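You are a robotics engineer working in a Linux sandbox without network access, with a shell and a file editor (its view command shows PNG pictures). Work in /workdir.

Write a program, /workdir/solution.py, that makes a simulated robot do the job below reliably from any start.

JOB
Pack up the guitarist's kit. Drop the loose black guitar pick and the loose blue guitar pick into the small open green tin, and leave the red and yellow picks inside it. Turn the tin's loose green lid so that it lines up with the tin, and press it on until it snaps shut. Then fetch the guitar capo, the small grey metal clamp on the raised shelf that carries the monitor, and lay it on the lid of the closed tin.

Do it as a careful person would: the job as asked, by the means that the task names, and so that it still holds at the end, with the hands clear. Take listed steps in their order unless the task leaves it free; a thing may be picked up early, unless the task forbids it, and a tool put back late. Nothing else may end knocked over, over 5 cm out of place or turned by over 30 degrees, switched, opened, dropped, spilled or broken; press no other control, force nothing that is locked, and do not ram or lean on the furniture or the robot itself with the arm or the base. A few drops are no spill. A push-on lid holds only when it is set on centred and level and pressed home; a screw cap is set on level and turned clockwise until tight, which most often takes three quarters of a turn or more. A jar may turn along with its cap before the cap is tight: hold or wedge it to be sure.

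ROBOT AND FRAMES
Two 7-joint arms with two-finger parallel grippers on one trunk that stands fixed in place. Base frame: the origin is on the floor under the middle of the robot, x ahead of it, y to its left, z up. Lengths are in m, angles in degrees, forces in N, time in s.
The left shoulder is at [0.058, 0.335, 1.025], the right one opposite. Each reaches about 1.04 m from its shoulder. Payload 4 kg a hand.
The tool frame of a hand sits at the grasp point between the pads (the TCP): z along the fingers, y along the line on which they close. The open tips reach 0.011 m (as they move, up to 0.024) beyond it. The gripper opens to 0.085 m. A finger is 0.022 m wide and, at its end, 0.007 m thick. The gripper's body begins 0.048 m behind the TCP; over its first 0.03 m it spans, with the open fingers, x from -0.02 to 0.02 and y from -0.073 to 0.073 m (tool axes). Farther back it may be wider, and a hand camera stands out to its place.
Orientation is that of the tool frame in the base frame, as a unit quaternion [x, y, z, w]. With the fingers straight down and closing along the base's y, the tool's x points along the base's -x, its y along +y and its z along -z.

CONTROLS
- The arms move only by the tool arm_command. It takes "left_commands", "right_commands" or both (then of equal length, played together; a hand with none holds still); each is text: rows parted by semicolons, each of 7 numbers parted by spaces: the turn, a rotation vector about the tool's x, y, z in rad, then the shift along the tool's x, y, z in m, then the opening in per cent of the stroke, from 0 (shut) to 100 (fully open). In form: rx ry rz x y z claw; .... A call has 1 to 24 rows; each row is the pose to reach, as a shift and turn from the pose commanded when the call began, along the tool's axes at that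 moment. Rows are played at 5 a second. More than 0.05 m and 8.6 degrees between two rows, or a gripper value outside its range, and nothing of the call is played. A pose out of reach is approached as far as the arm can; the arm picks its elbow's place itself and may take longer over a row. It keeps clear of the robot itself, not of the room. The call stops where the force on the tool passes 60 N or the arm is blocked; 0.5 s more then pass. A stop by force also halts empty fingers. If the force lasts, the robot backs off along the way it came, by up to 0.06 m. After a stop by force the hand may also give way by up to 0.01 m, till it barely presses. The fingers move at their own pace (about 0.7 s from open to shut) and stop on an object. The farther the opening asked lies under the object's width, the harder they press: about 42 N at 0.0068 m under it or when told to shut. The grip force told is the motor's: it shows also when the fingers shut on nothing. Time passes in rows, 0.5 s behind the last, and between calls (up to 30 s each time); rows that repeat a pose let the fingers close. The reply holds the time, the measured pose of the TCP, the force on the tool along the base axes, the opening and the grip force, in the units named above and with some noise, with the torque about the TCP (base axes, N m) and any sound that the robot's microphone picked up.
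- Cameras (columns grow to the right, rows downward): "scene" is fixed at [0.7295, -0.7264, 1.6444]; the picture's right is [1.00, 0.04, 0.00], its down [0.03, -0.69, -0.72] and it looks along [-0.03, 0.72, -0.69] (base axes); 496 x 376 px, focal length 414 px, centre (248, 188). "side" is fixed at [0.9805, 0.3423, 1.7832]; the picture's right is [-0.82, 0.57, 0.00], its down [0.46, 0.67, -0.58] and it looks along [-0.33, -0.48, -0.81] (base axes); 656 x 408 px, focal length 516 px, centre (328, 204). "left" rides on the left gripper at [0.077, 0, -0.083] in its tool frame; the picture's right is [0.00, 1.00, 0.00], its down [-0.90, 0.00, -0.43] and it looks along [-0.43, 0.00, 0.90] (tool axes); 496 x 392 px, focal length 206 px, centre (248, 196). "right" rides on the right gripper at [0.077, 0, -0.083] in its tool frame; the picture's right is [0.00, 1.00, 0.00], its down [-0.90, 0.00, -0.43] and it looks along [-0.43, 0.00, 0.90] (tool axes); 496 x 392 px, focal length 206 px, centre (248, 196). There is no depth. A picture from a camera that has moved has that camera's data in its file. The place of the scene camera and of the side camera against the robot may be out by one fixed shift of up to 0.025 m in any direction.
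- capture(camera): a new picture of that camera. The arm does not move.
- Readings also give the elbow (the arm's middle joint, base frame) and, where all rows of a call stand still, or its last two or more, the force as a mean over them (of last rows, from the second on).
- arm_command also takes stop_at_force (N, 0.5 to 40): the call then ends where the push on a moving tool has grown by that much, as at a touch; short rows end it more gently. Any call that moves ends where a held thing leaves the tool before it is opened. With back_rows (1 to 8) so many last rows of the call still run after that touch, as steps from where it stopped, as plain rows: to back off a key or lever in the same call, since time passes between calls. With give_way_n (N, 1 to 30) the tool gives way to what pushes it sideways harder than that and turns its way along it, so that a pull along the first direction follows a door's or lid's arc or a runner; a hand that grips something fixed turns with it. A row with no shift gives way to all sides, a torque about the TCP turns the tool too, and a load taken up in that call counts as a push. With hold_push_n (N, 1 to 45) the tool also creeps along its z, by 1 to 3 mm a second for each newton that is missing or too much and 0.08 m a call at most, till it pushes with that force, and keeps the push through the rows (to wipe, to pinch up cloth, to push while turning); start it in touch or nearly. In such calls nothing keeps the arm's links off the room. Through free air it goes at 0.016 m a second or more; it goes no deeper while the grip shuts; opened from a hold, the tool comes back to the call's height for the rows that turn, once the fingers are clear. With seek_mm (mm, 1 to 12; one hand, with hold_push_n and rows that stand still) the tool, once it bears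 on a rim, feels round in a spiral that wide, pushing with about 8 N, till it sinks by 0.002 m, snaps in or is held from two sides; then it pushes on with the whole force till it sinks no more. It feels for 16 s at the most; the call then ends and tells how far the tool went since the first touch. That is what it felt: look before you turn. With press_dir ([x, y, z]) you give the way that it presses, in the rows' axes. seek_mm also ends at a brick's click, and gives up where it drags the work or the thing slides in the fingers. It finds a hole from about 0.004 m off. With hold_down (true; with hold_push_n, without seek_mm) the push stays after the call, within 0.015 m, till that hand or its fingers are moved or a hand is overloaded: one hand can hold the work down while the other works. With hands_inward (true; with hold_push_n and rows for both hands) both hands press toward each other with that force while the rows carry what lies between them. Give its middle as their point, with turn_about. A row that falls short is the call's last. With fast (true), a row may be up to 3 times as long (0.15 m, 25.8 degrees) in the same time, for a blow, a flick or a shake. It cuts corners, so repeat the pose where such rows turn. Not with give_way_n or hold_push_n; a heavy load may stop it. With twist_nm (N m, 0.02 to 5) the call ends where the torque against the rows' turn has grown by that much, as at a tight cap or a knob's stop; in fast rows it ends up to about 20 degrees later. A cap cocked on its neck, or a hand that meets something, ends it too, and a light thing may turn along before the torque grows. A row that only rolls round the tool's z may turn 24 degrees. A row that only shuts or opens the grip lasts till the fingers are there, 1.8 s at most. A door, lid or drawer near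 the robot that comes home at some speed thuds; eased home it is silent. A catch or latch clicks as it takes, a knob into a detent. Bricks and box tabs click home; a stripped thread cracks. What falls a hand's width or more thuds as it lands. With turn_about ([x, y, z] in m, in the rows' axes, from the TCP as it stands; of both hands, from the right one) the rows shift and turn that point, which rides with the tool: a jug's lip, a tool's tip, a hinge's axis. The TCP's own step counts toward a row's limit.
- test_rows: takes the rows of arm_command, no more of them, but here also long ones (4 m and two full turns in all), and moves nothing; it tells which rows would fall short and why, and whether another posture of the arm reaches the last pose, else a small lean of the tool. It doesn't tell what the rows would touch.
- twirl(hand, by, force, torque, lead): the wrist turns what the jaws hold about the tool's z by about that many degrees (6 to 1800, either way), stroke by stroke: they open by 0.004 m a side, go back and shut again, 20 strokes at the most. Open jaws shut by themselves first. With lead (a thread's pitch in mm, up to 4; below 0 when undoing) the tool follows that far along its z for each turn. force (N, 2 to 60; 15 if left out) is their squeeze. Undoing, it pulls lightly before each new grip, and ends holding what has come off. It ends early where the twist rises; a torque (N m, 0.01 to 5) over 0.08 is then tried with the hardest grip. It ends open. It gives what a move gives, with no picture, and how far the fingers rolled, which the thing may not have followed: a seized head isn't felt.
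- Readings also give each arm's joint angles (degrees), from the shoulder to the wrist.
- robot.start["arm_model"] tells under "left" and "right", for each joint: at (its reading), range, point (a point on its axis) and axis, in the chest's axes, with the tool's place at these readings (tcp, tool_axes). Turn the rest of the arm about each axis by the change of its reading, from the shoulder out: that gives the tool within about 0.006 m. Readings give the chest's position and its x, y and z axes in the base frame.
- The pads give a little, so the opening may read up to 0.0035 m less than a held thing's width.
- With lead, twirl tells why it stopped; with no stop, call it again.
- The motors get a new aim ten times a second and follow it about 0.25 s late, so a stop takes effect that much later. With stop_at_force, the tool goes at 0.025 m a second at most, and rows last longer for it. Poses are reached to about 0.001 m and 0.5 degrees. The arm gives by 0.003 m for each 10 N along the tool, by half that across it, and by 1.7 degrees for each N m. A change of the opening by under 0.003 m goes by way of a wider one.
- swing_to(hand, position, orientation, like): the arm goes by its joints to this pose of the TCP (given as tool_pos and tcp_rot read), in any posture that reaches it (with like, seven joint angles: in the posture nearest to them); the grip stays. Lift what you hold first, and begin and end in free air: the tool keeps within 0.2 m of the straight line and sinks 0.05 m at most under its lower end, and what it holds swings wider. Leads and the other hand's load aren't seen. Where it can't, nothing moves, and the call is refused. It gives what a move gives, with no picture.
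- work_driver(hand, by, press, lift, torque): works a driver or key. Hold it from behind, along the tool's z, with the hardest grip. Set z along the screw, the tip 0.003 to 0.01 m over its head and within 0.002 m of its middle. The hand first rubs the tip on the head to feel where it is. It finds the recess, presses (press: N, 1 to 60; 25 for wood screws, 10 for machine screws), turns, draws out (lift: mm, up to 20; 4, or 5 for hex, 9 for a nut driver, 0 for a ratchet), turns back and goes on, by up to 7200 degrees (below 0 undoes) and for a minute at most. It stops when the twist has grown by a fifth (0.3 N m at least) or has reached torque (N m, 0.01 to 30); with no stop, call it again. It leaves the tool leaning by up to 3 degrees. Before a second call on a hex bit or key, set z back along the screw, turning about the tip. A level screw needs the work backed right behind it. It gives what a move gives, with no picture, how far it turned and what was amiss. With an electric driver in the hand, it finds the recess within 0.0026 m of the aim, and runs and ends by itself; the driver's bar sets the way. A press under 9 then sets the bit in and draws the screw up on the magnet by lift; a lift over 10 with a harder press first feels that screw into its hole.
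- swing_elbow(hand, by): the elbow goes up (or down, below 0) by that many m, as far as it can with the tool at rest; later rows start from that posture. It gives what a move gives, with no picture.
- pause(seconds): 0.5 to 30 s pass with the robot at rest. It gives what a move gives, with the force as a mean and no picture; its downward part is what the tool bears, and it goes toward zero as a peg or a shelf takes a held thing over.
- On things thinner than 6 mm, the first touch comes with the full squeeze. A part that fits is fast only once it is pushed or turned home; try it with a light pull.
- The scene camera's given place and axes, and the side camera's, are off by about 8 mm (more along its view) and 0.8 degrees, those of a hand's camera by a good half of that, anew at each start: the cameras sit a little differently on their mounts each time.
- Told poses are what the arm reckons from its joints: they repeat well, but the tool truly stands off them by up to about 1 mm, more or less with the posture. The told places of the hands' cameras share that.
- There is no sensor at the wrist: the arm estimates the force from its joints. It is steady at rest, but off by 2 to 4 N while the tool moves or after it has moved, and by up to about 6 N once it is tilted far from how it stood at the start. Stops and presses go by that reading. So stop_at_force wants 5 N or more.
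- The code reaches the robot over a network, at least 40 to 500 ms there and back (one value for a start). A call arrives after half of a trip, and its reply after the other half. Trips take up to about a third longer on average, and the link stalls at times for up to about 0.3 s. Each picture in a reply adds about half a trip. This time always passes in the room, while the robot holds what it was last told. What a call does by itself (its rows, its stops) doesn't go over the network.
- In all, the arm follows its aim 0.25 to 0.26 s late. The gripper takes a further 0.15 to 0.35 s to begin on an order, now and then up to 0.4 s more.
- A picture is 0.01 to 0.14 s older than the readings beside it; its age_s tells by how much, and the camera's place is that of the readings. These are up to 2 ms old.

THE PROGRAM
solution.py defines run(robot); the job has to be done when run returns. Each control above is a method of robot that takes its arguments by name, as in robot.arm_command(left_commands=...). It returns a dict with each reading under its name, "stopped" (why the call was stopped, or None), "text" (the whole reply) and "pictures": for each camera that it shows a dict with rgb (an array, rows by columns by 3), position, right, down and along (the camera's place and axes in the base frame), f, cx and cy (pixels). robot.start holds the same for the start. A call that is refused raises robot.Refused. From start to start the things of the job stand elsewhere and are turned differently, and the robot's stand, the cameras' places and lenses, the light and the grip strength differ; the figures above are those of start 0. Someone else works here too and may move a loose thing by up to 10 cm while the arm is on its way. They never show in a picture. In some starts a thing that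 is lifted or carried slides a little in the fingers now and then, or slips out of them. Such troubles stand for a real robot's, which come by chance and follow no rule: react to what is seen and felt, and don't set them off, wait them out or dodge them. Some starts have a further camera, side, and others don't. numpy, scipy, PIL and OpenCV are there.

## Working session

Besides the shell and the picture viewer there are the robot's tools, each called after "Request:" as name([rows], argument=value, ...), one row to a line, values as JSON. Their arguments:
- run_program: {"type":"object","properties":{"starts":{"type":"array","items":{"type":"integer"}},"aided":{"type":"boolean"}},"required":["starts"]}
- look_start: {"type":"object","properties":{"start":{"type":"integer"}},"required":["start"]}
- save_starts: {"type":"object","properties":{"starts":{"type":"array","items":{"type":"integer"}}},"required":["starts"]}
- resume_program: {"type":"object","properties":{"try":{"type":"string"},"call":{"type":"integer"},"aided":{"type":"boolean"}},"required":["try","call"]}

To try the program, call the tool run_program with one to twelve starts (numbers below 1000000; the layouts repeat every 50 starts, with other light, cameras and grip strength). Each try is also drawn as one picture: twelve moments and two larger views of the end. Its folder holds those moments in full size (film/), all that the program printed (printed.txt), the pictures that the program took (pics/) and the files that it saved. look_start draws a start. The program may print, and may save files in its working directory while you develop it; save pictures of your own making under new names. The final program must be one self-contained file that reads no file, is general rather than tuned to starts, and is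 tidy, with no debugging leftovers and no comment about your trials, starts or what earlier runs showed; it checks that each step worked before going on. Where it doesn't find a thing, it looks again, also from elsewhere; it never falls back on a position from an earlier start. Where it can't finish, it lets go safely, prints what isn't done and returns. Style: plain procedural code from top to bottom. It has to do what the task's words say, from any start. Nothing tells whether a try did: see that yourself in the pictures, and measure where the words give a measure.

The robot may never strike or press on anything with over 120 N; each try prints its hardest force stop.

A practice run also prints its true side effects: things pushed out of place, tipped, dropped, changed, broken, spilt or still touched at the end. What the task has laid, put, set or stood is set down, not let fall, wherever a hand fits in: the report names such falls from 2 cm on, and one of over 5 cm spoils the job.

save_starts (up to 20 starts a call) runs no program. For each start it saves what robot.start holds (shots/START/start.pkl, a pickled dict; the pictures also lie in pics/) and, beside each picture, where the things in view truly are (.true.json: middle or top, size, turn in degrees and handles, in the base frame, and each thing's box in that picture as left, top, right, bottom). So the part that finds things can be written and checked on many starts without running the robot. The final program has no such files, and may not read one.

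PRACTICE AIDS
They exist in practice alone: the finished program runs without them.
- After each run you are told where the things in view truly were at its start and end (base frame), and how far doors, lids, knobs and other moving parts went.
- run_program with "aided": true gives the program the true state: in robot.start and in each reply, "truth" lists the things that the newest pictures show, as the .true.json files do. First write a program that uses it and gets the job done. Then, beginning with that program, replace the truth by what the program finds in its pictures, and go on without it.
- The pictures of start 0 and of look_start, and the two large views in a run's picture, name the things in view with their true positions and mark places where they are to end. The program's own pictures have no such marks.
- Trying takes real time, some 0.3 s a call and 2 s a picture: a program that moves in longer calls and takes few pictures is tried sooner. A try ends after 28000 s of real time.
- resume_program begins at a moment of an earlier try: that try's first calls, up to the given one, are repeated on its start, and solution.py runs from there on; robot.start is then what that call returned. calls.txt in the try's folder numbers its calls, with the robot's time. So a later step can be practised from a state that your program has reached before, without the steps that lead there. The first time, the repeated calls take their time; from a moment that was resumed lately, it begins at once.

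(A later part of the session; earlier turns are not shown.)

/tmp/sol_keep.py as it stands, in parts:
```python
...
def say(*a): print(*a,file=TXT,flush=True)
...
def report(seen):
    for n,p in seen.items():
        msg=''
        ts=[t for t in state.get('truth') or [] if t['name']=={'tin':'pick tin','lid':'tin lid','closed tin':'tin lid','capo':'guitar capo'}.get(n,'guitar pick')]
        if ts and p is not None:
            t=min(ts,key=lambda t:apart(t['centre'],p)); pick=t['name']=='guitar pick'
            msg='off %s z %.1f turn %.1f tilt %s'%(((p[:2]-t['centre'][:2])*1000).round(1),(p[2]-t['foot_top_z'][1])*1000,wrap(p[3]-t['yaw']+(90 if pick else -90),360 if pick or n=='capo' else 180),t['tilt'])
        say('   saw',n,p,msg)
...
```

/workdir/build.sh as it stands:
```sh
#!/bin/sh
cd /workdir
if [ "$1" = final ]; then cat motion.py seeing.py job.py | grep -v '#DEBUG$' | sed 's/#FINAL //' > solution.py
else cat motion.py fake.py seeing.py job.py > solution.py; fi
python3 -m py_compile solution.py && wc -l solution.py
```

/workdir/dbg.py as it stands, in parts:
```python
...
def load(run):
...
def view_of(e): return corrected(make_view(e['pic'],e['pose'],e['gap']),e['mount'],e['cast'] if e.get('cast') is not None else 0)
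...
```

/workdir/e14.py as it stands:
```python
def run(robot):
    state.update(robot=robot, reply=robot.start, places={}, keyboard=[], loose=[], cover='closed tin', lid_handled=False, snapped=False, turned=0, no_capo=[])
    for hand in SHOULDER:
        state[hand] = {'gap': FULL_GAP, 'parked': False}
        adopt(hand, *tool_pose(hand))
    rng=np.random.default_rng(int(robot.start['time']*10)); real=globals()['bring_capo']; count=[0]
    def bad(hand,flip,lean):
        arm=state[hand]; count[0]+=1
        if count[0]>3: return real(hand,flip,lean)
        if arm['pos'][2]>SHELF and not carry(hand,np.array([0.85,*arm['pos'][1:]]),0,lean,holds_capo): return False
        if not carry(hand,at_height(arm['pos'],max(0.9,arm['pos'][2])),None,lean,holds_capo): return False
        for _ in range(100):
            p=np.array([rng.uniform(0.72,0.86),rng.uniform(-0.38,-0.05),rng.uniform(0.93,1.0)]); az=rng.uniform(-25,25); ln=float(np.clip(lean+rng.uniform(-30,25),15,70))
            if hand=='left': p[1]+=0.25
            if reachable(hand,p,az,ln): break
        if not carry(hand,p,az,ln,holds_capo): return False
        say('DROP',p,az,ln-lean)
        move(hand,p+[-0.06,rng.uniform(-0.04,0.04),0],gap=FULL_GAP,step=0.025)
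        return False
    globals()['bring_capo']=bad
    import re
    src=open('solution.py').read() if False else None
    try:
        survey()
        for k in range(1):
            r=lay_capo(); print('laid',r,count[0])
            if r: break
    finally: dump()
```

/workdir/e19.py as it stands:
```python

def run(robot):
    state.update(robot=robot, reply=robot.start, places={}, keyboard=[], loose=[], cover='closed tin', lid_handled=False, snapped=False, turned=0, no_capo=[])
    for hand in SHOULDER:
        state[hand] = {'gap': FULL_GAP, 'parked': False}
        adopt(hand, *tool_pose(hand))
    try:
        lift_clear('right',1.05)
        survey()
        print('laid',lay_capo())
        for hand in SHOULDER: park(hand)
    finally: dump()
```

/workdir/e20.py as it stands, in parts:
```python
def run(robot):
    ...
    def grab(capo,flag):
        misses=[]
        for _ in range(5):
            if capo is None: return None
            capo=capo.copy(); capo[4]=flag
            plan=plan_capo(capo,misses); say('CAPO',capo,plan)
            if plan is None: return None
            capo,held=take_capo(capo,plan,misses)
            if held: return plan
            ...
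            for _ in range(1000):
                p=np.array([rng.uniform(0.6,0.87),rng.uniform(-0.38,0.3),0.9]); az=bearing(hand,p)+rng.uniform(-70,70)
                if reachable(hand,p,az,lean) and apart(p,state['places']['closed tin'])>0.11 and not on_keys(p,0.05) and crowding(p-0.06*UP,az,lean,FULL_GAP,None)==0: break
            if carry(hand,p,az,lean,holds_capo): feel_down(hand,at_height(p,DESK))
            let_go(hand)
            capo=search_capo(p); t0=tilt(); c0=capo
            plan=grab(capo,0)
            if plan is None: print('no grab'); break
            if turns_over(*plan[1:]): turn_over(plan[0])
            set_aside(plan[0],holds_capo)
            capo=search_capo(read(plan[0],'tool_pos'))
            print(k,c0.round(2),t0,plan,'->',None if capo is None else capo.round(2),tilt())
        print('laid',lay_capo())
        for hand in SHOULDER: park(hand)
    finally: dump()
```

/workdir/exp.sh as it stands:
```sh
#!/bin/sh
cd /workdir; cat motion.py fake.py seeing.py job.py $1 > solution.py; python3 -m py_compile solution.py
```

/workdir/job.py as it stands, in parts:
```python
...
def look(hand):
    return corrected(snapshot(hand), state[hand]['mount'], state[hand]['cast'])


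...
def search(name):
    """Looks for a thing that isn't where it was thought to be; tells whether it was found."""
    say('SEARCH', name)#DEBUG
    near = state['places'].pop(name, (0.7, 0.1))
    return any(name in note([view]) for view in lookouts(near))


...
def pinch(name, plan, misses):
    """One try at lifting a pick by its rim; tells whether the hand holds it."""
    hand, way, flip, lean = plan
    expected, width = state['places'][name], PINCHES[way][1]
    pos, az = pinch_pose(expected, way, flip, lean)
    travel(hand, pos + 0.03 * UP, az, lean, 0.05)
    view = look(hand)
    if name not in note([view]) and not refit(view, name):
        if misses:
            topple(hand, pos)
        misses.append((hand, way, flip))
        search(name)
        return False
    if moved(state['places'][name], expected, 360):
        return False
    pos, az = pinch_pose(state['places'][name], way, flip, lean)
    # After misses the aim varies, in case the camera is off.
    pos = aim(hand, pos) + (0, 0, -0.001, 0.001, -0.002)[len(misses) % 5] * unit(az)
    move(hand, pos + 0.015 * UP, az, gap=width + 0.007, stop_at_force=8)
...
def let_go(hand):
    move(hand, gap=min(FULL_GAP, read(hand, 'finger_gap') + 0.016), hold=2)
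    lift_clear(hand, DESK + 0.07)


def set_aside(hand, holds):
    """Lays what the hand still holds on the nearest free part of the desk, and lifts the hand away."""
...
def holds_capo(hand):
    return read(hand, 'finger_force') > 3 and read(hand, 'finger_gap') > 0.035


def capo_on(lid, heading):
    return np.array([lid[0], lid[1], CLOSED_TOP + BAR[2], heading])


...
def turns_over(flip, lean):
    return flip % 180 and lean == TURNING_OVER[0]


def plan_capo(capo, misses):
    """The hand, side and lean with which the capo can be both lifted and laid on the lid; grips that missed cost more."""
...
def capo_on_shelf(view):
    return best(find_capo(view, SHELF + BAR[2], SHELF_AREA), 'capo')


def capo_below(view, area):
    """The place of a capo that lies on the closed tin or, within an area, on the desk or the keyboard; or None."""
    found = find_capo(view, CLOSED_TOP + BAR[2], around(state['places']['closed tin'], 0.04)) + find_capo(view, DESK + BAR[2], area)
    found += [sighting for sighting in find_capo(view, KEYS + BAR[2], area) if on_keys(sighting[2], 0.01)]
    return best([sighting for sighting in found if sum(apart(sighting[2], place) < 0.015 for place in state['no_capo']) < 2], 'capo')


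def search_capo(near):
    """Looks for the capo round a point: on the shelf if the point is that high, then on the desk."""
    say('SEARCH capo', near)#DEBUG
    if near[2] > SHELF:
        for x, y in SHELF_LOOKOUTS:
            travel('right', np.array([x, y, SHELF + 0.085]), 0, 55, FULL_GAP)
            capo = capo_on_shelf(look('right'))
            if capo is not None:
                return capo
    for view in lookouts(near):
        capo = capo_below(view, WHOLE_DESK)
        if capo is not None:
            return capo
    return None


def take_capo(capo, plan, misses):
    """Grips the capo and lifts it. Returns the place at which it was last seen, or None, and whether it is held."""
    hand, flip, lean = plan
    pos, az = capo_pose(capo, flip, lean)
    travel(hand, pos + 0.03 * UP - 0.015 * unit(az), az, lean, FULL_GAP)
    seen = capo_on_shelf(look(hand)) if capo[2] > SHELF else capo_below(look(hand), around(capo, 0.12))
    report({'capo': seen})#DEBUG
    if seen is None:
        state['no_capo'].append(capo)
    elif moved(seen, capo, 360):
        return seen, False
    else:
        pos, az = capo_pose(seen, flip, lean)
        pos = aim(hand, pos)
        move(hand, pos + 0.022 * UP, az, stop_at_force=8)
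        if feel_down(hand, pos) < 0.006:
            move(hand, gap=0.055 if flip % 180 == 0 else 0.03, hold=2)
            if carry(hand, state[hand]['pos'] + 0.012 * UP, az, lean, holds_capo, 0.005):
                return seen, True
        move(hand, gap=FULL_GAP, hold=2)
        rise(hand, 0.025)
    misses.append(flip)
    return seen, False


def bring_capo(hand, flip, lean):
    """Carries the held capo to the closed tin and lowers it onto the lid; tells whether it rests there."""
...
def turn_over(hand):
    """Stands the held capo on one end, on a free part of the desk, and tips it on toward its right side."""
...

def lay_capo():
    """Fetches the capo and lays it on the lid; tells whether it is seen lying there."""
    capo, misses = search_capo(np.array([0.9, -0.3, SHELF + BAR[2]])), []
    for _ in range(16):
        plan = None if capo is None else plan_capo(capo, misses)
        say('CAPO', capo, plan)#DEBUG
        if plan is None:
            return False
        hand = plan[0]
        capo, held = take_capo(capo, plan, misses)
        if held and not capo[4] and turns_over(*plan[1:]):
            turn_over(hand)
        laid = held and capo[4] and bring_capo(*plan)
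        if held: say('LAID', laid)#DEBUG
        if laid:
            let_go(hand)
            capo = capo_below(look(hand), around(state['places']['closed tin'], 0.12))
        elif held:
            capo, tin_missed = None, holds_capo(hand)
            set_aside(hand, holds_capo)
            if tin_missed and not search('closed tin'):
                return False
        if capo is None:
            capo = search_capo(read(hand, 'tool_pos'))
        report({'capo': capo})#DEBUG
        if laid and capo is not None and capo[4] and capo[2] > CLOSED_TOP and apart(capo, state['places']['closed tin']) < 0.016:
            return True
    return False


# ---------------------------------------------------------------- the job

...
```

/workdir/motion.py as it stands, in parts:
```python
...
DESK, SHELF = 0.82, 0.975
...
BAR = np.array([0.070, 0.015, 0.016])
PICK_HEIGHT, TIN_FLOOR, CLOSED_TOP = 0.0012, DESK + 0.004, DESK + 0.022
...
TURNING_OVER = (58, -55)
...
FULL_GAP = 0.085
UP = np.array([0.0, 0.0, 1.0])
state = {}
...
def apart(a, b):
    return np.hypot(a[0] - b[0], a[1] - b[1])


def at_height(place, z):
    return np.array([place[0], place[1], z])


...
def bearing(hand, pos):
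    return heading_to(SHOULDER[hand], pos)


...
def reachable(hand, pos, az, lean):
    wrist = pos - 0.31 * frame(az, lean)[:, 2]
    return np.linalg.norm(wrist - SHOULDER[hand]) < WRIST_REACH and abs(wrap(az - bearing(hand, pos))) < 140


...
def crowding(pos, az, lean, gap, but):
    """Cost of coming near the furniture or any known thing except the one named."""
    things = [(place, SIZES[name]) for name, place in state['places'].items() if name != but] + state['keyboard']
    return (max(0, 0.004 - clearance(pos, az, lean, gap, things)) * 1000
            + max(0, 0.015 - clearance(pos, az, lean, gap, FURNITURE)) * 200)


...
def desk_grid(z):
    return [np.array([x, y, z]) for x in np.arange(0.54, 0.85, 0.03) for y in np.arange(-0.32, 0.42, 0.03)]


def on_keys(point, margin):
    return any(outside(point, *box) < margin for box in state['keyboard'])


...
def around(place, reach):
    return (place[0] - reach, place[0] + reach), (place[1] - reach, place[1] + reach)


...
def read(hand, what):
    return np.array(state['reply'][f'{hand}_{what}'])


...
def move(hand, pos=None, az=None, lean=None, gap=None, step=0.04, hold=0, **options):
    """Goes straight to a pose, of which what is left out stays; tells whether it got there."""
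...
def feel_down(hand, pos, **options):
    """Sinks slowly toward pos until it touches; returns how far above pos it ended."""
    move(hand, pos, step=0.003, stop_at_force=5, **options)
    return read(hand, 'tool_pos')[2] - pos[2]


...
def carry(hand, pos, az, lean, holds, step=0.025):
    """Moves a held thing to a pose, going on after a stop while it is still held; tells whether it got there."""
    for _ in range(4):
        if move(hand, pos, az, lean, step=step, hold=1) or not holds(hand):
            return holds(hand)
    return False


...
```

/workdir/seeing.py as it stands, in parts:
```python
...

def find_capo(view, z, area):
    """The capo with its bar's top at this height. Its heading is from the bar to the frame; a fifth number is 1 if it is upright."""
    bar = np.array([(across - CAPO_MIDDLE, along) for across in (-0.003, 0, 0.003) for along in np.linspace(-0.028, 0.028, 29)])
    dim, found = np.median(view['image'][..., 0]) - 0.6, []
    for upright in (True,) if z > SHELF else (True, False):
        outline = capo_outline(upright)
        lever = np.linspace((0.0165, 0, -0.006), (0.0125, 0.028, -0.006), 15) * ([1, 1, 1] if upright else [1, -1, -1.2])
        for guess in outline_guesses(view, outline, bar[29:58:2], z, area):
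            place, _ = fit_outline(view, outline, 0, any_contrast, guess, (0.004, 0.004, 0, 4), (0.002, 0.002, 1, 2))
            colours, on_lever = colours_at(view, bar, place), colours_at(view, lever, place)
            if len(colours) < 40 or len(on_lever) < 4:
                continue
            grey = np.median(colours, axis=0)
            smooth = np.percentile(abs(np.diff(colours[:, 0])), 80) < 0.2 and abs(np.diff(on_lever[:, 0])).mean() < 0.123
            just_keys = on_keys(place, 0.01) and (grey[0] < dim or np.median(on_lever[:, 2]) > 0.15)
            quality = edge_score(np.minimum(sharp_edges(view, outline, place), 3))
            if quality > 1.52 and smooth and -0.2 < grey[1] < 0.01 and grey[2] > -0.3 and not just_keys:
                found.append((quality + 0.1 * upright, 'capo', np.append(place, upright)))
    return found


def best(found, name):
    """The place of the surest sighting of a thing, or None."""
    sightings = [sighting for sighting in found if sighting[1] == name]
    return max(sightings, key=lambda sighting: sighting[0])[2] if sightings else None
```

View /workdir/v/a.png

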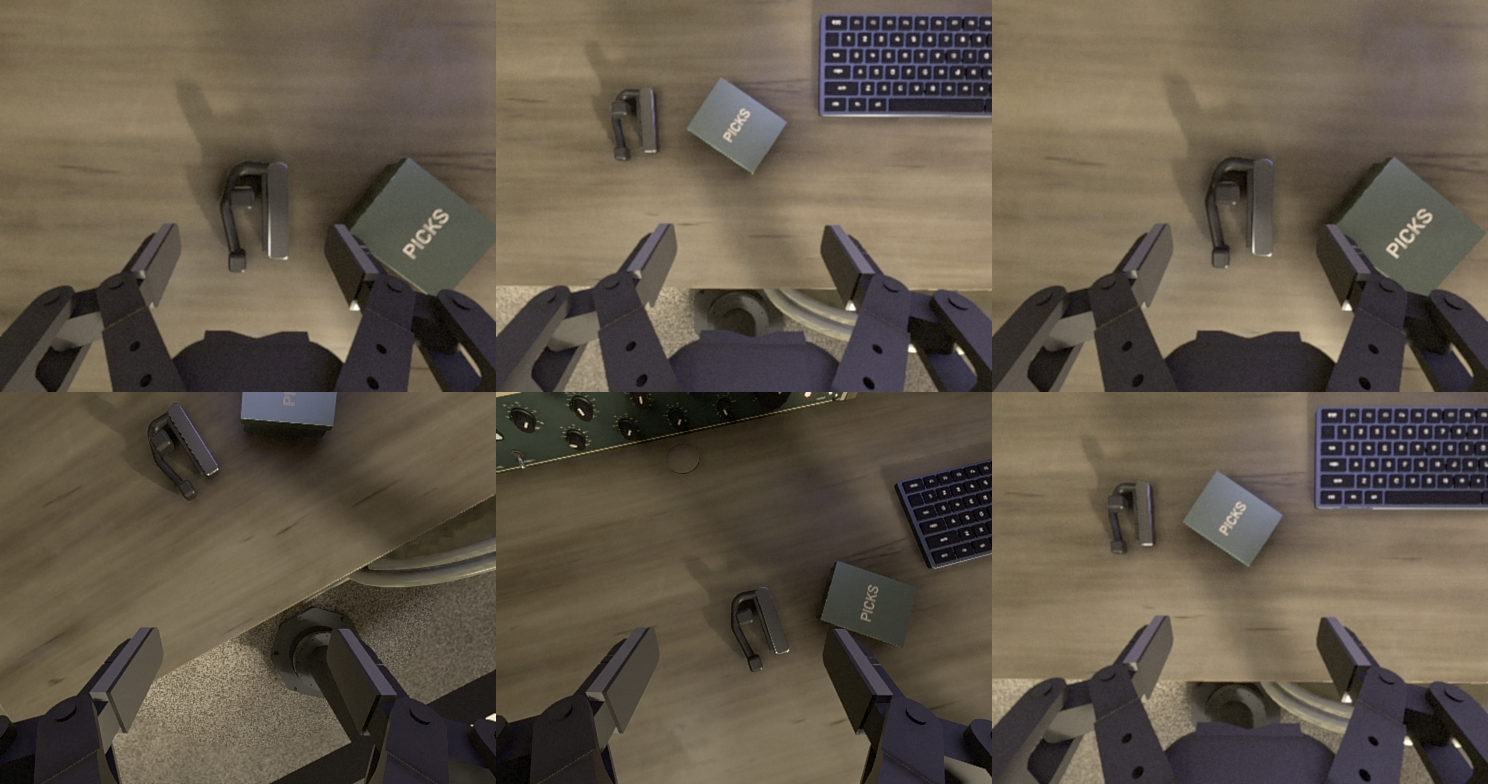

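```bash
cd /workdir && python3 - <<'EOF'
m=open('motion.py').read(); j=open('job.py').read(); s=open('seeing.py').read()
def rep(s,a,b):
    assert s.count(a)==1,(s.count(a),a)
    return s.replace(a,b)
s=rep(s,"def find_capo(view, z, area):","def find_capo(view, z, area, least=1.52):")
s=rep(s,"if quality > 1.52 and smooth","if quality > least and smooth")
j=rep(j,'''    seen = capo_on_shelf(look(hand)) if capo[2] > SHELF else capo_below(look(hand), around(capo, 0.12))
''','''    view = look(hand)
    seen = capo_on_shelf(view) if capo[2] > SHELF else capo_below(view, around(capo, 0.12))
    if seen is None and not (capo[2] < SHELF and on_keys(capo, 0.01)):
        seen = best([dim for dim in find_capo(view, capo[2], around(capo, 0.07), 1.25) if apart(dim[2], capo) < 0.012], 'capo')
''')
open('motion.py','w').write(m); open('job.py','w').write(j); open('seeing.py','w').write(s)
EOF
./build.sh; cat > t42.py <<'EOF'
exec(open('/workdir/dbg.py').read())
import sys,re
state['keyboard']=[]
def scores(e):
    view=view_of(e); t=[t for t in e['truth'] if t['name']=='guitar capo']
    if not t: return
    t=t[0]; c=t['centre']
    z=0.991 if c[2]>0.9 else 0.858 if c[2]>0.848 else 0.845 if 0.69<c[0]<0.82 and c[1]<-0.08 else 0.836
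    f=find_capo(view,z,around(c,0.07),0)
    f=[x for x in f if apart(x[2],c)<0.02]
    q=[max([x[0]-0.1*u for x in f if x[2][4]==u],default=0) for u in (1,0)]
    return t['tilt'],z,round(float(q[0]),2),round(float(q[1]),2)
for pat in sys.argv[1:]:
  for d in sorted(glob.glob('runs/'+pat)):
    L=load(d); out=[]
    for i,e in enumerate(L):
        if e['tag'] in('take_capo','lay_capo','search_capo') or len(sys.argv)==2 and e['tag']=='lookouts':
            r=scores(e)
            if r and r[2]+r[3]>0 or r and e['tag']!='lookouts': out.append('%d%s %s%s'%(i,e['tag'][:2],r,'' if (r[0]<90)==(r[2]+0.1>r[3]) else 'WRONG'))
    print(d[5:],' '.join(out),flush=True)
EOF
python3 t42.py '049*' '056*' | sed 's/, / /g'; python3 t42.py '05[789]*' | sed 's/, / /g'
```

```text
1325 solution.py
049_start100 16se (2 0.991 1.81 0.0) 17ta (2 0.991 1.97 0.0) 19la (2 0.858 1.85 1.38)
049_start101 26se (2 0.991 1.92 0.0) 27ta (2 0.991 2.02 0.0) 28se (6 0.836 1.95 1.92) 29se (6 0.836 0.0 0.0) 30se (6 0.836 1.59 1.56) 32ta (6 0.836 1.87 1.23) 34la (2 0.858 1.93 1.45)
049_start102 24se (2 0.991 1.86 0.0) 25ta (2 0.991 1.7 0.0) 26ta (2 0.991 2.0 0.0) 28ta (2 0.836 1.88 1.43) 31la (2 0.858 1.8 1.34)
049_start103 24se (2 0.991 1.84 0.0) 25ta (2 0.991 1.99 0.0) 27la (2 0.858 1.88 0.0)
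049_start105 17se (2 0.991 1.82 0.0) 18ta (2 0.991 1.99 0.0) 20la (2 0.858 1.83 1.24)
049_start106 17se (2 0.991 1.77 0.0) 18ta (2 0.991 1.95 0.0) 20la (2 0.858 1.65 1.28)
049_start107 15se (2 0.991 1.79 0.0) 16ta (2 0.991 1.96 0.0) 18la (2 0.858 1.93 1.44)
049_start108 15se (2 0.991 1.85 0.0) 16ta (2 0.991 1.89 0.0) 18la (2 0.858 1.76 1.21)
049_start109 19se (2 0.991 1.88 0.0) 20ta (2 0.991 1.9 0.0) 22la (2 0.858 1.79 1.38)
049_start110 16se (2 0.991 1.62 0.0) 17se (2 0.991 1.83 0.0) 18se (2 0.991 1.71 0.0) 27ta (2 0.991 0.0 0.0) 30ta (2 0.991 0.0 0.0) 39ta (2 0.991 0.0 0.0) 44ta (2 0.991 0.0 0.0) 53ta (2 0.991 0.0 0.0) 62ta (2 0.991 0.0 0.0) 72ta (2 0.991 0.0 0.0)
049_start111 20se (2 0.991 1.87 0.0) 21ta (2 0.991 1.97 0.0) 23la (2 0.858 1.85 1.29)
049_start112 16se (2 0.991 1.82 0.0) 17ta (2 0.991 1.91 0.0) 19la (2 0.858 1.7 1.27)
056_start110 16se (2 0.991 1.68 0.0) 17ta (2 0.991 1.85 0.0) 18se (160 0.845 0.0 0.0)WRONG 19se (160 0.845 0.0 0.0)WRONG 20se (160 0.845 0.0 0.0)WRONG 22ta (160 0.845 1.57 1.74) 24la (159 0.858 0.0 1.91)
056_start119 19se (2 0.991 1.75 0.0) 20ta (2 0.991 1.88 0.0) 22la (2 0.858 1.64 1.23)
056_start126 19se (2 0.991 1.92 0.0) 20ta (2 0.991 1.64 0.0) 21ta (2 0.991 1.98 0.0) 23la (2 0.858 1.76 1.4)
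056_start128 
056_start150 16se (2 0.991 1.8 0.0) 17ta (2 0.991 1.97 0.0) 19la (2 0.858 1.77 1.36)
056_start151 41se (2 0.991 1.94 0.0) 42ta (2 0.991 1.98 0.0) 44la (2 0.858 1.85 0.0)
056_start175 21se (2 0.991 1.93 0.0) 22ta (2 0.991 1.99 0.0) 24la (2 0.858 1.86 0.0)
056_start206 18se (2 0.991 1.81 0.0) 19ta (2 0.991 1.98 0.0) 21la (2 0.858 1.72 1.28)
056_start210 18se (2 0.991 1.62 0.0) 19ta (2 0.991 1.9 0.0) 21la (2 0.858 1.54 1.06)
056_start222 16se (2 0.991 1.88 0.0) 17ta (2 0.991 1.99 0.0) 19la (2 0.858 1.72 0.0)
056_start224 23se (2 0.991 1.94 0.0) 24ta (2 0.991 2.03 0.0) 26la (2 0.858 1.84 0.0)
056_start229 19se (2 0.991 1.68 0.0) 20ta (2 0.991 1.94 0.0) 22la (2 0.858 1.54 1.09)
057_start110 6se (160 0.845 0.0 0.0)WRONG 7se (160 0.845 0.0 0.0)WRONG 8se (160 0.845 0.0 0.0)WRONG 9lo (160 0.845 1.63 1.63)WRONG 10ta (160 0.845 1.58 1.7) 11lo (159 0.836 1.39 1.62) 12lo (159 0.836 1.39 1.62) 13ta (159 0.836 1.58 2.0) 14lo (2 0.836 1.89 1.36) 15ta (2 0.836 1.88 1.55) 17la (2 0.858 1.81 0.0)
058_start72 6se (2 0.991 1.73 0.0) 7ta (2 0.991 1.91 0.0) 8lo (2 0.836 1.81 1.62) 9ta (2 0.836 1.93 1.05) 10ta (2 0.836 1.69 1.47) 11lo (159 0.836 1.4 2.0) 12ta (159 0.836 1.34 1.97) 13lo (159 0.836 1.46 1.82) 14ta (159 0.836 1.26 1.82) 15lo (2 0.836 1.73 1.18) 16ta (2 0.836 1.76 0.0) 17lo (2 0.836 1.58 1.36) 18ta (2 0.836 1.76 1.13) 19lo (159 0.836 1.3 2.0) 20ta (159 0.836 0.0 1.86) 21lo (159 0.836 1.35 1.85) 22ta (159 0.836 1.24 1.98) 23lo (2 0.836 1.69 1.31) 24ta (2 0.836 1.72 1.32) 25ta (2 0.836 1.47 1.28) 26se (2 0.836 0.0 0.0) 27se (2 0.836 0.0 0.0) 28se (2 0.836 0.0 0.0) 32lo (2 0.836 1.31 1.01) 34lo (2 0.836 1.63 1.38) 35ta (2 0.836 1.49 1.24) 36lo (2 0.836 1.54 1.41) 37lo (2 0.836 1.79 1.59) 38lo (2 0.836 1.68 1.38) 39lo (2 0.836 1.38 1.21) 40lo (2 0.836 1.31 0.94) 41lo (2 0.836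 1.93 0.0) 42lo (2 0.836 1.55 0.0) 43lo (2 0.836 1.4 1.19)
059_start75 6se (2 0.991 1.85 0.0) 7ta (2 0.991 1.94 0.0) 8lo (2 0.836 1.67 1.42) 9ta (2 0.836 1.56 0.0) 10ta (2 0.836 1.51 1.2) 11se (2 0.836 0.0 0.0) 12se (2 0.836 0.0 0.0) 13se (2 0.836 0.0 0.0) 17lo (2 0.836 1.19 0.0) 21lo (2 0.836 1.93 1.45) 22ta (2 0.836 1.7 1.25) 24la (2 0.858 1.7 1.19)
```

```bash
cd /workdir && python3 - <<'EOF'
m=open('motion.py').read(); j=open('job.py').read(); s=open('seeing.py').read()
def rep(s,a,b):
    assert s.count(a)==1,(s.count(a),a)
    return s.replace(a,b)
j=rep(j,'''    view = look(hand)
    seen = capo_on_shelf(view) if capo[2] > SHELF else capo_below(view, around(capo, 0.12))
    if seen is None and not (capo[2] < SHELF and on_keys(capo, 0.01)):
        seen = best([dim for dim in find_capo(view, capo[2], around(capo, 0.07), 1.25) if apart(dim[2], capo) < 0.012], 'capo')
''','''    seen = capo_near(look(hand), capo)
''')
j=rep(j,'''def search_capo(near):''','''def capo_near(view, expected):
    """The capo's place in a close view, or None. Just where it is expected a dim sighting will do, unless keys may fake it."""
    capo = capo_on_shelf(view) if expected[2] > SHELF else capo_below(view, around(expected, 0.12))
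    if capo is not None or on_keys(expected, 0.01):
        return capo
    return best([dim for dim in find_capo(view, expected[2], around(expected, 0.07), 1.25) if apart(dim[2], expected) < 0.012], 'capo')


def search_capo(near):''')
i=j.index("def lay_capo():"); k=j.index("# ---------------------------------------------------------------- the job")
j=j[:i]+'''def lay_capo():
    """Fetches the capo and lays it on the lid; tells whether it is seen lying there."""
    capo, misses = search_capo(np.array([0.9, -0.3, SHELF + BAR[2]])), []
    for _ in range(16):
        plan = None if capo is None else plan_capo(capo, misses)
        say('CAPO', capo, plan)#DEBUG
        if plan is None:
            return False
        hand = plan[0]
        capo, held = take_capo(capo, plan, misses)
        laid = held and capo[4] and bring_capo(*plan)
        if held: say('LAID', laid)#DEBUG
        if laid:
            let_go(hand)
            capo = capo_near(look(hand), capo_on(state['places']['closed tin'], 0))
        elif held:
            if not capo[4] and turns_over(*plan[1:]):
                turn_over(hand)
            set_aside(hand, holds_capo)
            capo = None
        if capo is None:
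            capo = search_capo(read(hand, 'tool_pos'))
        report({'capo': capo})#DEBUG
        lid = state['places']['closed tin']
        if laid and capo is not None and capo[4] and capo[2] > CLOSED_TOP and apart(capo, lid) < 0.016:
            return True
    return False


'''+j[k:]
open('motion.py','w').write(m); open('job.py','w').write(j); open('seeing.py','w').write(s)
EOF
grep -n "def bring_capo" -A32 job.py
```

```text
572:def bring_capo(hand, flip, lean):
573-    """Carries the held capo to the closed tin and lowers it onto the lid; tells whether it rests there."""
574-    arm = state[hand]
575-    level = capo_pose(capo_on((0, 0), 0), flip, lean)[0][2] + 0.028
576-    if arm['pos'][2] > SHELF and not carry(hand, np.array([0.84, *arm['pos'][1:]]), 0, lean, holds_capo):
577-        return False
578-    if not carry(hand, at_height(arm['pos'], level), None, lean, holds_capo):
579-        return False
580-    for _ in range(4):
581-        expected, laying = state['places']['closed tin'], plan_laying(hand, flip, lean)
582-        if laying is None:
583-            return False
584-        pos, az = capo_pose(capo_on(expected, laying[1]), flip, lean)
585-        if not carry_over_desk(hand, at_height(pos - 0.1 * unit(az), level), az, lean, holds_capo, state['keyboard']):
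586-            return False
587-        view = look(hand)
588-        if 'closed tin' not in note([view]) and not refit(view, 'closed tin'):
589-            carry(hand, arm['pos'] - 0.07 * unit(az), az, lean, holds_capo)
590-            if 'closed tin' not in note([look(hand)]):
591-                return False
592-        if apart(state['places']['closed tin'], expected) < 0.012:
593-            pos = pos + at_height(state['places']['closed tin'] - expected, 0)
594-            if not carry(hand, at_height(pos, level), az, lean, holds_capo):
595-                return False
596-            # A drooping capo touches early and is levelled by the next push.
597-            for _ in range(3):
598-                if feel_down(hand, pos - 0.006 * UP) < 0.01:
599-                    break
600-            return holds_capo(hand)
601-    return False
602-
603-
604-def turn_over(hand):
```

```bash
cd /workdir && python3 - <<'EOF'
m=open('motion.py').read(); j=open('job.py').read(); s=open('seeing.py').read()
def rep(s,a,b):
    assert s.count(a)==1,(s.count(a),a)
    return s.replace(a,b)
j=rep(j,'''            set_aside(hand, holds_capo)
            capo = None
''','''            tin_missed = capo[4] and holds_capo(hand)
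            set_aside(hand, holds_capo)
            capo = search_capo(read(hand, 'tool_pos'))
            if tin_missed and not search('closed tin'):
                return False
''')
i=j.index("def turn_over(hand):"); k=j.index("def lay_capo():")
j=j[:i]+'''def turn_over(hand):
    """Stands the held capo on one end, on a free part of the desk, and tips it on toward its right side."""
    arm, options = state[hand], []
    for spot, az in itertools.product(desk_grid(DESK + 0.085), range(-120, 121, 30)):
        room = spot[0] > 0.59 and not on_keys(spot, 0.09) and apart(spot, state['places']['closed tin']) > 0.15
        if room and all(reachable(hand, spot, az, lean) for lean in TURNING_OVER):
            cost = sum(crowding(spot - 0.04 * UP, az, lean, FULL_GAP, None) for lean in TURNING_OVER)
            options.append((cost + apart(spot, arm['pos']) + abs(abs(az - bearing(hand, spot)) - 80) / 100, spot, az))
    if options:
        _, spot, az = min(options, key=lambda option: option[0])
        say('TURN OVER', spot, az)#DEBUG
        way = [(at_height(arm['pos'], spot[2]), None, None)] + [(spot, az, lean) for lean in TURNING_OVER]
        if all(carry(hand, *pose, holds_capo) for pose in way):
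            feel_down(hand, at_height(spot, DESK + 0.03))
            move(hand, gap=FULL_GAP, hold=2)


'''+j[k:]
open('motion.py','w').write(m); open('job.py','w').write(j); open('seeing.py','w').write(s)
EOF
./exp.sh e20.py
```

```text
(no output)
```

Request:
resume_program(try="024_start75", call=87, aided=true)

```text
start 75: the program ran to its end; ended at 677 s after 214 calls; force stops 0; side effects: none; picture: runs/060_start75/film.png
truly, at the start (base frame, m): guitar pick middle [0.78, -0.031, 0.821], turned -59.0 degrees; pick tin middle [0.554, 0.026, 0.83], turned 108.0 degrees; guitar pick middle [0.692, 0.017, 0.821], turned -102.0 degrees; guitar capo middle [0.988, -0.308, 0.987], turned -93.0 degrees; tin lid middle [0.63, 0.2, 0.824], turned -90.0 degrees; guitar pick middle [0.535, 0.022, 0.825], turned -162.0 degrees; guitar pick middle [0.57, 0.033, 0.825], turned -162.0 degrees
truly, at the end (base frame, m): pick tin middle [0.559, 0.025, 0.83], turned 108.0 degrees; guitar capo middle [0.559, 0.026, 0.852], turned -161.0 degrees; tin lid middle [0.559, 0.025, 0.838], turned -72.0 degrees; gel wrist rest middle [0.596, -0.61, 0.828]; pop filter middle [0.378, -0.865, 1.02], turned to -0.0 degrees (shut 0.0, open -60.0); keypad zero key middle [0.71, -0.472, 0.827], slid to -0.0 (shut 0.0, open 0.002); forward arrow key middle [0.71, -0.44, 0.827], slid to -0.0 (shut 0.0, open 0.002); down arrow key middle [0.71, -0.421, 0.827], slid to -0.0 (shut 0.0, open 0.002); back arrow key middle [0.71, -0.403, 0.827], slid to -0.0 (shut 0.0, open 0.002); second ctrl key middle [0.71, -0.376, 0.827], slid to -0.0 (shut 0.0, open 0.002); keypad enter key middle [0.719, -0.517, 0.827], slid to -0.0 (shut 0.0, open 0.002); second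 fn key middle [0.71, -0.353, 0.827], slid to -0.0 (shut 0.0, open 0.002); keypad one key middle [0.728, -0.462, 0.827], slid to -0.0 (shut 0.0, open 0.002); up arrow key middle [0.728, -0.421, 0.827], slid to -0.0 (shut 0.0, open 0.002); menu key middle [0.71, -0.332, 0.827], slid to -0.0 (shut 0.0, open 0.002); second shift key middle [0.728, -0.364, 0.827], slid to -0.0 (shut 0.0, open 0.002)
truly, parts that move: ctrl key slides from 0 (shut) to 2 (open) mm: -0 at the start, -0 to -0 on the way, -0 at the end; shift key slides from 0 (shut) to 2 (open) mm: -0 at the start, -0 to -0 on the way, -0 at the end; fn key slides from 0 (shut) to 2 (open) mm: -0 at the start, -0 to -0 on the way, -0 at the end; caps key slides from 0 (shut) to 2 (open) mm: -0 at the start, -0 to -0 on the way, -0 at the end; alt key slides from 0 (shut) to 2 (open) mm: -0 at the start, -0 to -0 on the way, -0 at the end; letter z key slides from 0 (shut) to 2 (open) mm: -0 at the start, -0 to -0 on the way, -0 at the end; tab key slides from 0 (shut) to 2 (open) mm: -0 at the start, -0 to -0 on the way, -0 at the end; letter a key slides from 0 (shut) to 2 (open) mm: -0 at the start, -0 to -0 on the way, -0 at the end
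0 [ 0.78  0.25  0.84 67.5   1.  ] [2] ('left', 270, 58) -> [0.66 0.22 0.84 4.88 0.  ] [159]
1 [0.81 0.24 0.84 8.75 0.  ] [159] ('left', 0, 20) -> [0.83 0.22 0.84 5.94 0.  ] [159]
2 [  0.75   0.21   0.84 349.62   0.  ] [159] ('right', 90, 58) -> [  0.61  -0.1    0.84 226.69   1.  ] [2]
3 [  0.79   0.13   0.84 225.5    1.  ] [2] ('left', 90, 58) -> [  0.67   0.23   0.84 191.38   0.  ] [159]
4 [  0.61  -0.16   0.84 113.81   0.  ] [159] ('right', 270, 58) -> [ 0.59 -0.15  0.84 15.25  1.  ] [2]
laid True
```

Request:
resume_program(try="024_start79", call=83, aided=true)

```text
start 79: the program ran to its end; ended at 624 s after 219 calls; force stops 0; side effects: none; picture: runs/061_start79/film.png
truly, at the start (base frame, m): guitar pick middle [0.516, 0.038, 0.821], turned -156.0 degrees; pick tin middle [0.602, 0.082, 0.83], turned 87.0 degrees; guitar pick middle [0.831, 0.098, 0.821], turned 140.0 degrees; guitar capo middle [0.988, -0.308, 0.987], turned -93.0 degrees; tin lid middle [0.63, 0.2, 0.824], turned -90.0 degrees; guitar pick middle [0.583, 0.085, 0.825], turned 177.0 degrees; guitar pick middle [0.619, 0.083, 0.825], turned 177.0 degrees
truly, at the end (base frame, m): guitar pick middle [0.605, 0.081, 0.825], turned -143.0 degrees; pick tin middle [0.606, 0.08, 0.83], turned 86.0 degrees; guitar pick middle [0.606, 0.081, 0.827], turned 153.0 degrees; guitar capo middle [0.603, 0.08, 0.852], turned 49.0 degrees; tin lid middle [0.606, 0.08, 0.838], turned -94.0 degrees; gel wrist rest middle [0.596, -0.61, 0.828]; keypad zero key middle [0.71, -0.472, 0.827], slid to -0.0 (shut 0.0, open 0.002); pop filter middle [0.378, -0.865, 1.02], turned to -0.0 degrees (shut 0.0, open -60.0); forward arrow key middle [0.71, -0.44, 0.827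], slid to -0.0 (shut 0.0, open 0.002); down arrow key middle [0.71, -0.421, 0.827], slid to -0.0 (shut 0.0, open 0.002); keypad dot key middle [0.71, -0.499, 0.827], slid to -0.0 (shut 0.0, open 0.002); back arrow key middle [0.71, -0.403, 0.827], slid to -0.0 (shut 0.0, open 0.002); second ctrl key middle [0.71, -0.376, 0.827], slid to -0.0 (shut 0.0, open 0.002); keypad enter key middle [0.719, -0.517, 0.827], slid to -0.0 (shut 0.0, open 0.002); second fn key middle [0.71, -0.353, 0.827], slid to -0.0 (shut 0.0, open 0.002); keypad one key middle [0.728, -0.462, 0.827], slid to -0.0 (shut 0.0, open 0.002)
truly, parts that move: forward arrow key slides from 0 (shut) to 2 (open) mm: -0 at the start, -0 to -0 on the way, -0 at the end; keypad zero key slides from 0 (shut) to 2 (open) mm: -0 at the start, -0 to -0 on the way, -0 at the end; down arrow key slides from 0 (shut) to 2 (open) mm: -0 at the start, -0 to -0 on the way, -0 at the end; back arrow key slides from 0 (shut) to 2 (open) mm: -0 at the start, -0 to -0 on the way, -0 at the end; keypad dot key slides from 0 (shut) to 2 (open) mm: -0 at the start, -0 to -0 on the way, -0 at the end; second ctrl key slides from 0 (shut) to 2 (open) mm: -0 at the start, -0 to -0 on the way, -0 at the end; pop filter turns from 0 (shut) to -60 (open) degrees: -0 at the start, -0 to -0 on the way, -0 at the end; second fn key slides from 0 (shut) to 2 (open) mm: -0 at the start, -0 to -0 on the way, -0 at the end
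0 [ 0.85  0.    0.84 12.12  1.  ] [2] ('right', 0, 30) -> [ 0.86  0.01  0.84 12.12  1.  ] [2]
1 [ 0.77 -0.04  0.84  7.88  1.  ] [2] ('left', 270, 58) -> [0.68 0.27 0.84 9.12 0.  ] [159]
2 [  0.73   0.27   0.84 339.19   0.  ] [159] ('right', 90, 58) -> [  0.61  -0.09   0.84 227.62   1.  ] [2]
3 [  0.76   0.28   0.84 264.25   1.  ] [2] ('left', 90, 58) -> [  0.7    0.28   0.84 194.56   0.  ] [159]
4 [  0.58  -0.17   0.84 195.62   0.  ] [159] ('left', 90, 58) -> [  0.6    0.27   0.84 192.19   1.  ] [2]
laid True
```

```bash
cd /workdir && python3 - <<'EOF'
m=open('motion.py').read(); j=open('job.py').read(); s=open('seeing.py').read()
def rep(s,a,b):
    assert s.count(a)==1,(s.count(a),a)
    return s.replace(a,b)
j=rep(j,"return flip % 180 and lean == TURNING_OVER[0]","return flip % 180 == 90 and lean == TURNING_OVER[0]")
j=rep(j,'''            if not capo[4] and turns_over(*plan[1:]):
                turn_over(hand)
''','''            if not capo[4]:
                turn_over(*plan)
''')
i=j.index("def turn_over(hand):"); k=j.index("def lay_capo():")
j=j[:i]+'''def turn_over(hand, flip, lean):
    """Takes the overturned capo to where there is room; if the grip allows, stands it on end and tips it right side up."""
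    arm, options = state[hand], []
    for spot, az in itertools.product(desk_grid(DESK + 0.085), range(-120, 121, 30)):
        room = spot[0] > 0.59 and not on_keys(spot, 0.09) and apart(spot, state['places']['closed tin']) > 0.15
        if room and all(reachable(hand, spot, az, each) for each in (lean, *TURNING_OVER)):
            cost = sum(crowding(spot - 0.04 * UP, az, each, FULL_GAP, None) for each in TURNING_OVER)
            options.append((cost + apart(spot, arm['pos']) + abs(abs(az - bearing(hand, spot)) - 80) / 100, spot, az))
    if options:
        _, spot, az = min(options, key=lambda option: option[0])
        say('TURN OVER', spot, az)#DEBUG
        last_lean = TURNING_OVER[1] if turns_over(flip, lean) else lean
        way = (at_height(arm['pos'], spot[2]), None, lean), (spot, az, lean), (spot, az, last_lean)
        if all(carry(hand, *pose, holds_capo) for pose in way):
            feel_down(hand, at_height(spot, DESK + 0.01))
            move(hand, gap=FULL_GAP, hold=2)


'''+j[k:]
open('motion.py','w').write(m); open('job.py','w').write(j); open('seeing.py','w').write(s)
e=open('e20.py').read()
e=e.replace("if turns_over(*plan[1:]): turn_over(plan[0])","turn_over(*plan)").replace("range(5):\n            plan=grab(capo,1)","range(1):\n            plan=grab(capo,1)")
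open('e20.py','w').write(e)
EOF
./exp.sh e14.py
```

```text
(no output)
```

Request:
resume_program(try="024_start72", call=73, aided=true)

```text
start 72: the program ran to its end; ended at 312 s after 80 calls; force stops 0; side effects: none; picture: runs/062_start72/film.png
truly, at the start (base frame, m): guitar pick middle [0.532, 0.124, 0.821], turned 70.0 degrees; pick tin middle [0.671, -0.014, 0.83], turned -31.0 degrees; guitar pick middle [0.592, 0.11, 0.821], turned -160.0 degrees; guitar capo middle [0.988, -0.308, 0.987], turned -93.0 degrees; tin lid middle [0.63, 0.2, 0.824], turned -90.0 degrees
truly, at the end (base frame, m): pick tin middle [0.681, -0.017, 0.83], turned -34.0 degrees; guitar capo middle [0.68, -0.018, 0.852], turned -21.0 degrees; tin lid middle [0.681, -0.017, 0.838], turned -34.0 degrees; ctrl key middle [0.71, -0.128, 0.827], slid to -0.0 (shut 0.0, open 0.002); shift key middle [0.728, -0.135, 0.827], slid to -0.0 (shut 0.0, open 0.002); caps key middle [0.746, -0.131, 0.827], slid to -0.0 (shut 0.0, open 0.002); fn key middle [0.71, -0.154, 0.827], slid to -0.0 (shut 0.0, open 0.002); tab key middle [0.765, -0.128, 0.827], slid to -0.0 (shut 0.0, open 0.002); grave key middle [0.783, -0.124, 0.827], slid to -0.0 (shut 0.0, open 0.002); letter a key middle [0.746, -0.156, 0.827], slid to -0.0 (shut 0.0, open 0.002); letter z key middle [0.728, -0.165, 0.827], slid to -0.0 (shut 0.0, open 0.002); letter q key middle [0.765, -0.151, 0.827], slid to -0.0 (shut 0.0, open 0.002); one key middle [0.783, -0.142, 0.827], slid to -0.0 (shut 0.0, open 0.002); alt key middle [0.71, -0.177, 0.827], slid to -0.0 (shut 0.0, open 0.002); escape key middle [0.801, -0.128, 0.827], slid to -0.0 (shut 0.0, open 0.002); letter s key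 middle [0.746, -0.174, 0.827], slid to -0.0 (shut 0.0, open 0.002)
truly, parts that move: ctrl key slides from 0 (shut) to 2 (open) mm: -0 at the start, -0 to -0 on the way, -0 at the end; shift key slides from 0 (shut) to 2 (open) mm: -0 at the start, -0 to -0 on the way, -0 at the end; caps key slides from 0 (shut) to 2 (open) mm: -0 at the start, -0 to -0 on the way, -0 at the end; fn key slides from 0 (shut) to 2 (open) mm: -0 at the start, -0 to -0 on the way, -0 at the end; tab key slides from 0 (shut) to 2 (open) mm: -0 at the start, -0 to -0 on the way, -0 at the end; grave key slides from 0 (shut) to 2 (open) mm: -0 at the start, -0 to -0 on the way, -0 at the end; letter a key slides from 0 (shut) to 2 (open) mm: -0 at the start, -0 to -0 on the way, -0 at the end; letter z key slides from 0 (shut) to 2 (open) mm: -0 at the start, -0 to -0 on the way, -0 at the end
laid True 4
```

```bash
cd /workdir && grep -n -B1 -A3 'CAPO.*0.8[23].*0.2[12]' runs/060_start75/trace.txt | cut -c1-100 | head -20; awk '$2>385 && $2<420' runs/060_start75/calls.txt | tr '\n' ';'; ./exp.sh e19.py
```

```text
95-LOOK 14 left lookouts
96:CAPO [0.8253 0.2224 0.836  5.9375 1.    ] ('left', 0, 20)
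97-  l t=345 [0.7959 0.2194 0.89  ] 6 20 err [0.3 0.2 0.2] F [0.4, -0.5, 1.4] g 0.0852 0.1    J [-1,
98-  l t=346 [0.7959 0.2194 0.8706] 6 20 err [-0.3 -0.2 -0. ] F [0.5, -1.1, 1.1] g 0.0852 0.0    J [
99-LOOK 15 left take_capo
184 385.5 s arm_command;185 387.8 s arm_command;186 389.9 s arm_command;187 391.4 s arm_command;188 393.0 s arm_command;189 397.9 s arm_command;190 402.8 s arm_command;191 407.2 s arm_command;192 409.0 s arm_command;193 410.3 s arm_command;194 411.2 s arm_command;195 415.5 s arm_command;196 417.9 s arm_command;
```

```bash
cd /workdir && awk '$2>333 && $2<347' runs/060_start75/calls.txt | tr '\n' ';'
```

```text
159 333.8 s arm_command;160 335.7 s arm_command;161 337.0 s arm_command;162 338.1 s arm_command;163 339.8 s arm_command;164 340.0 s capture;165 345.1 s arm_command;166 346.2 s arm_command;167 346.4 s capture;
```

Request:
resume_program(try="060_start75", call=163, aided=true)

```text
start 75: the program ran to its end; ended at 543 s after 96 calls; force stops 0; side effects: none; picture: runs/063_start75/film.png
truly, at the start (base frame, m): guitar pick middle [0.78, -0.031, 0.821], turned -59.0 degrees; pick tin middle [0.554, 0.026, 0.83], turned 108.0 degrees; guitar pick middle [0.692, 0.017, 0.821], turned -102.0 degrees; guitar capo middle [0.988, -0.308, 0.987], turned -93.0 degrees; tin lid middle [0.63, 0.2, 0.824], turned -90.0 degrees; guitar pick middle [0.535, 0.022, 0.825], turned -162.0 degrees; guitar pick middle [0.57, 0.033, 0.825], turned -162.0 degrees
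truly, at the end (base frame, m): pick tin middle [0.559, 0.025, 0.83], turned 108.0 degrees; guitar capo middle [0.557, 0.025, 0.852], turned 40.0 degrees; tin lid middle [0.559, 0.025, 0.838], turned -72.0 degrees; gel wrist rest middle [0.596, -0.61, 0.828]; pop filter middle [0.378, -0.865, 1.02], turned to -0.0 degrees (shut 0.0, open -60.0); keypad zero key middle [0.71, -0.472, 0.827], slid to -0.0 (shut 0.0, open 0.002); forward arrow key middle [0.71, -0.44, 0.827], slid to -0.0 (shut 0.0, open 0.002); down arrow key middle [0.71, -0.421, 0.827], slid to -0.0 (shut 0.0, open 0.002); back arrow key middle [0.71, -0.403, 0.827], slid to -0.0 (shut 0.0, open 0.002); second ctrl key middle [0.71, -0.376, 0.827], slid to -0.0 (shut 0.0, open 0.002); keypad enter key middle [0.719, -0.517, 0.827], slid to -0.0 (shut 0.0, open 0.002); second fn key middle [0.71, -0.353, 0.827], slid to -0.0 (shut 0.0, open 0.002); keypad one key middle [0.728, -0.462, 0.827], slid to -0.0 (shut 0.0, open 0.002); up arrow key middle [0.728, -0.421, 0.827], slid to -0.0 (shut 0.0, open 0.002); menu key middle [0.71, -0.332, 0.827], slid to -0.0 (shut 0.0, open 0.002); second shift key middle [0.728, -0.364, 0.827], slid to -0.0 (shut 0.0, open 0.002)
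truly, parts that move: ctrl key slides from 0 (shut) to 2 (open) mm: -0 at the start, -0 to -0 on the way, -0 at the end; shift key slides from 0 (shut) to 2 (open) mm: -0 at the start, -0 to -0 on the way, -0 at the end; fn key slides from 0 (shut) to 2 (open) mm: -0 at the start, -0 to -0 on the way, -0 at the end; caps key slides from 0 (shut) to 2 (open) mm: -0 at the start, -0 to -0 on the way, -0 at the end; alt key slides from 0 (shut) to 2 (open) mm: -0 at the start, -0 to -0 on the way, -0 at the end; letter z key slides from 0 (shut) to 2 (open) mm: -0 at the start, -0 to -0 on the way, -0 at the end; tab key slides from 0 (shut) to 2 (open) mm: -0 at the start, -0 to -0 on the way, -0 at the end; letter a key slides from 0 (shut) to 2 (open) mm: -0 at the start, -0 to -0 on the way, -0 at the end
laid True
```

```bash
cd /workdir && grep -v '^  [lr] t=' runs/063_start75/trace.txt | grep 'CAPO\|TURN\|LAID' | cut -c1-120; ./build.sh
```

```text
CAPO [0.8204 0.2197 0.836  8.0625 0.    ] ('left', 0, 20)
LAID 0.0
TURN OVER [0.66  0.22  0.905] -90
CAPO [  0.6617   0.2075   0.836  270.1875   0.    ] ('left', 90, 58)
LAID 0.0
TURN OVER [0.66  0.22  0.905] -90
CAPO [  0.6696   0.2059   0.836  193.625    1.    ] ('left', 180, 20)
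LAID True
1334 solution.py
```

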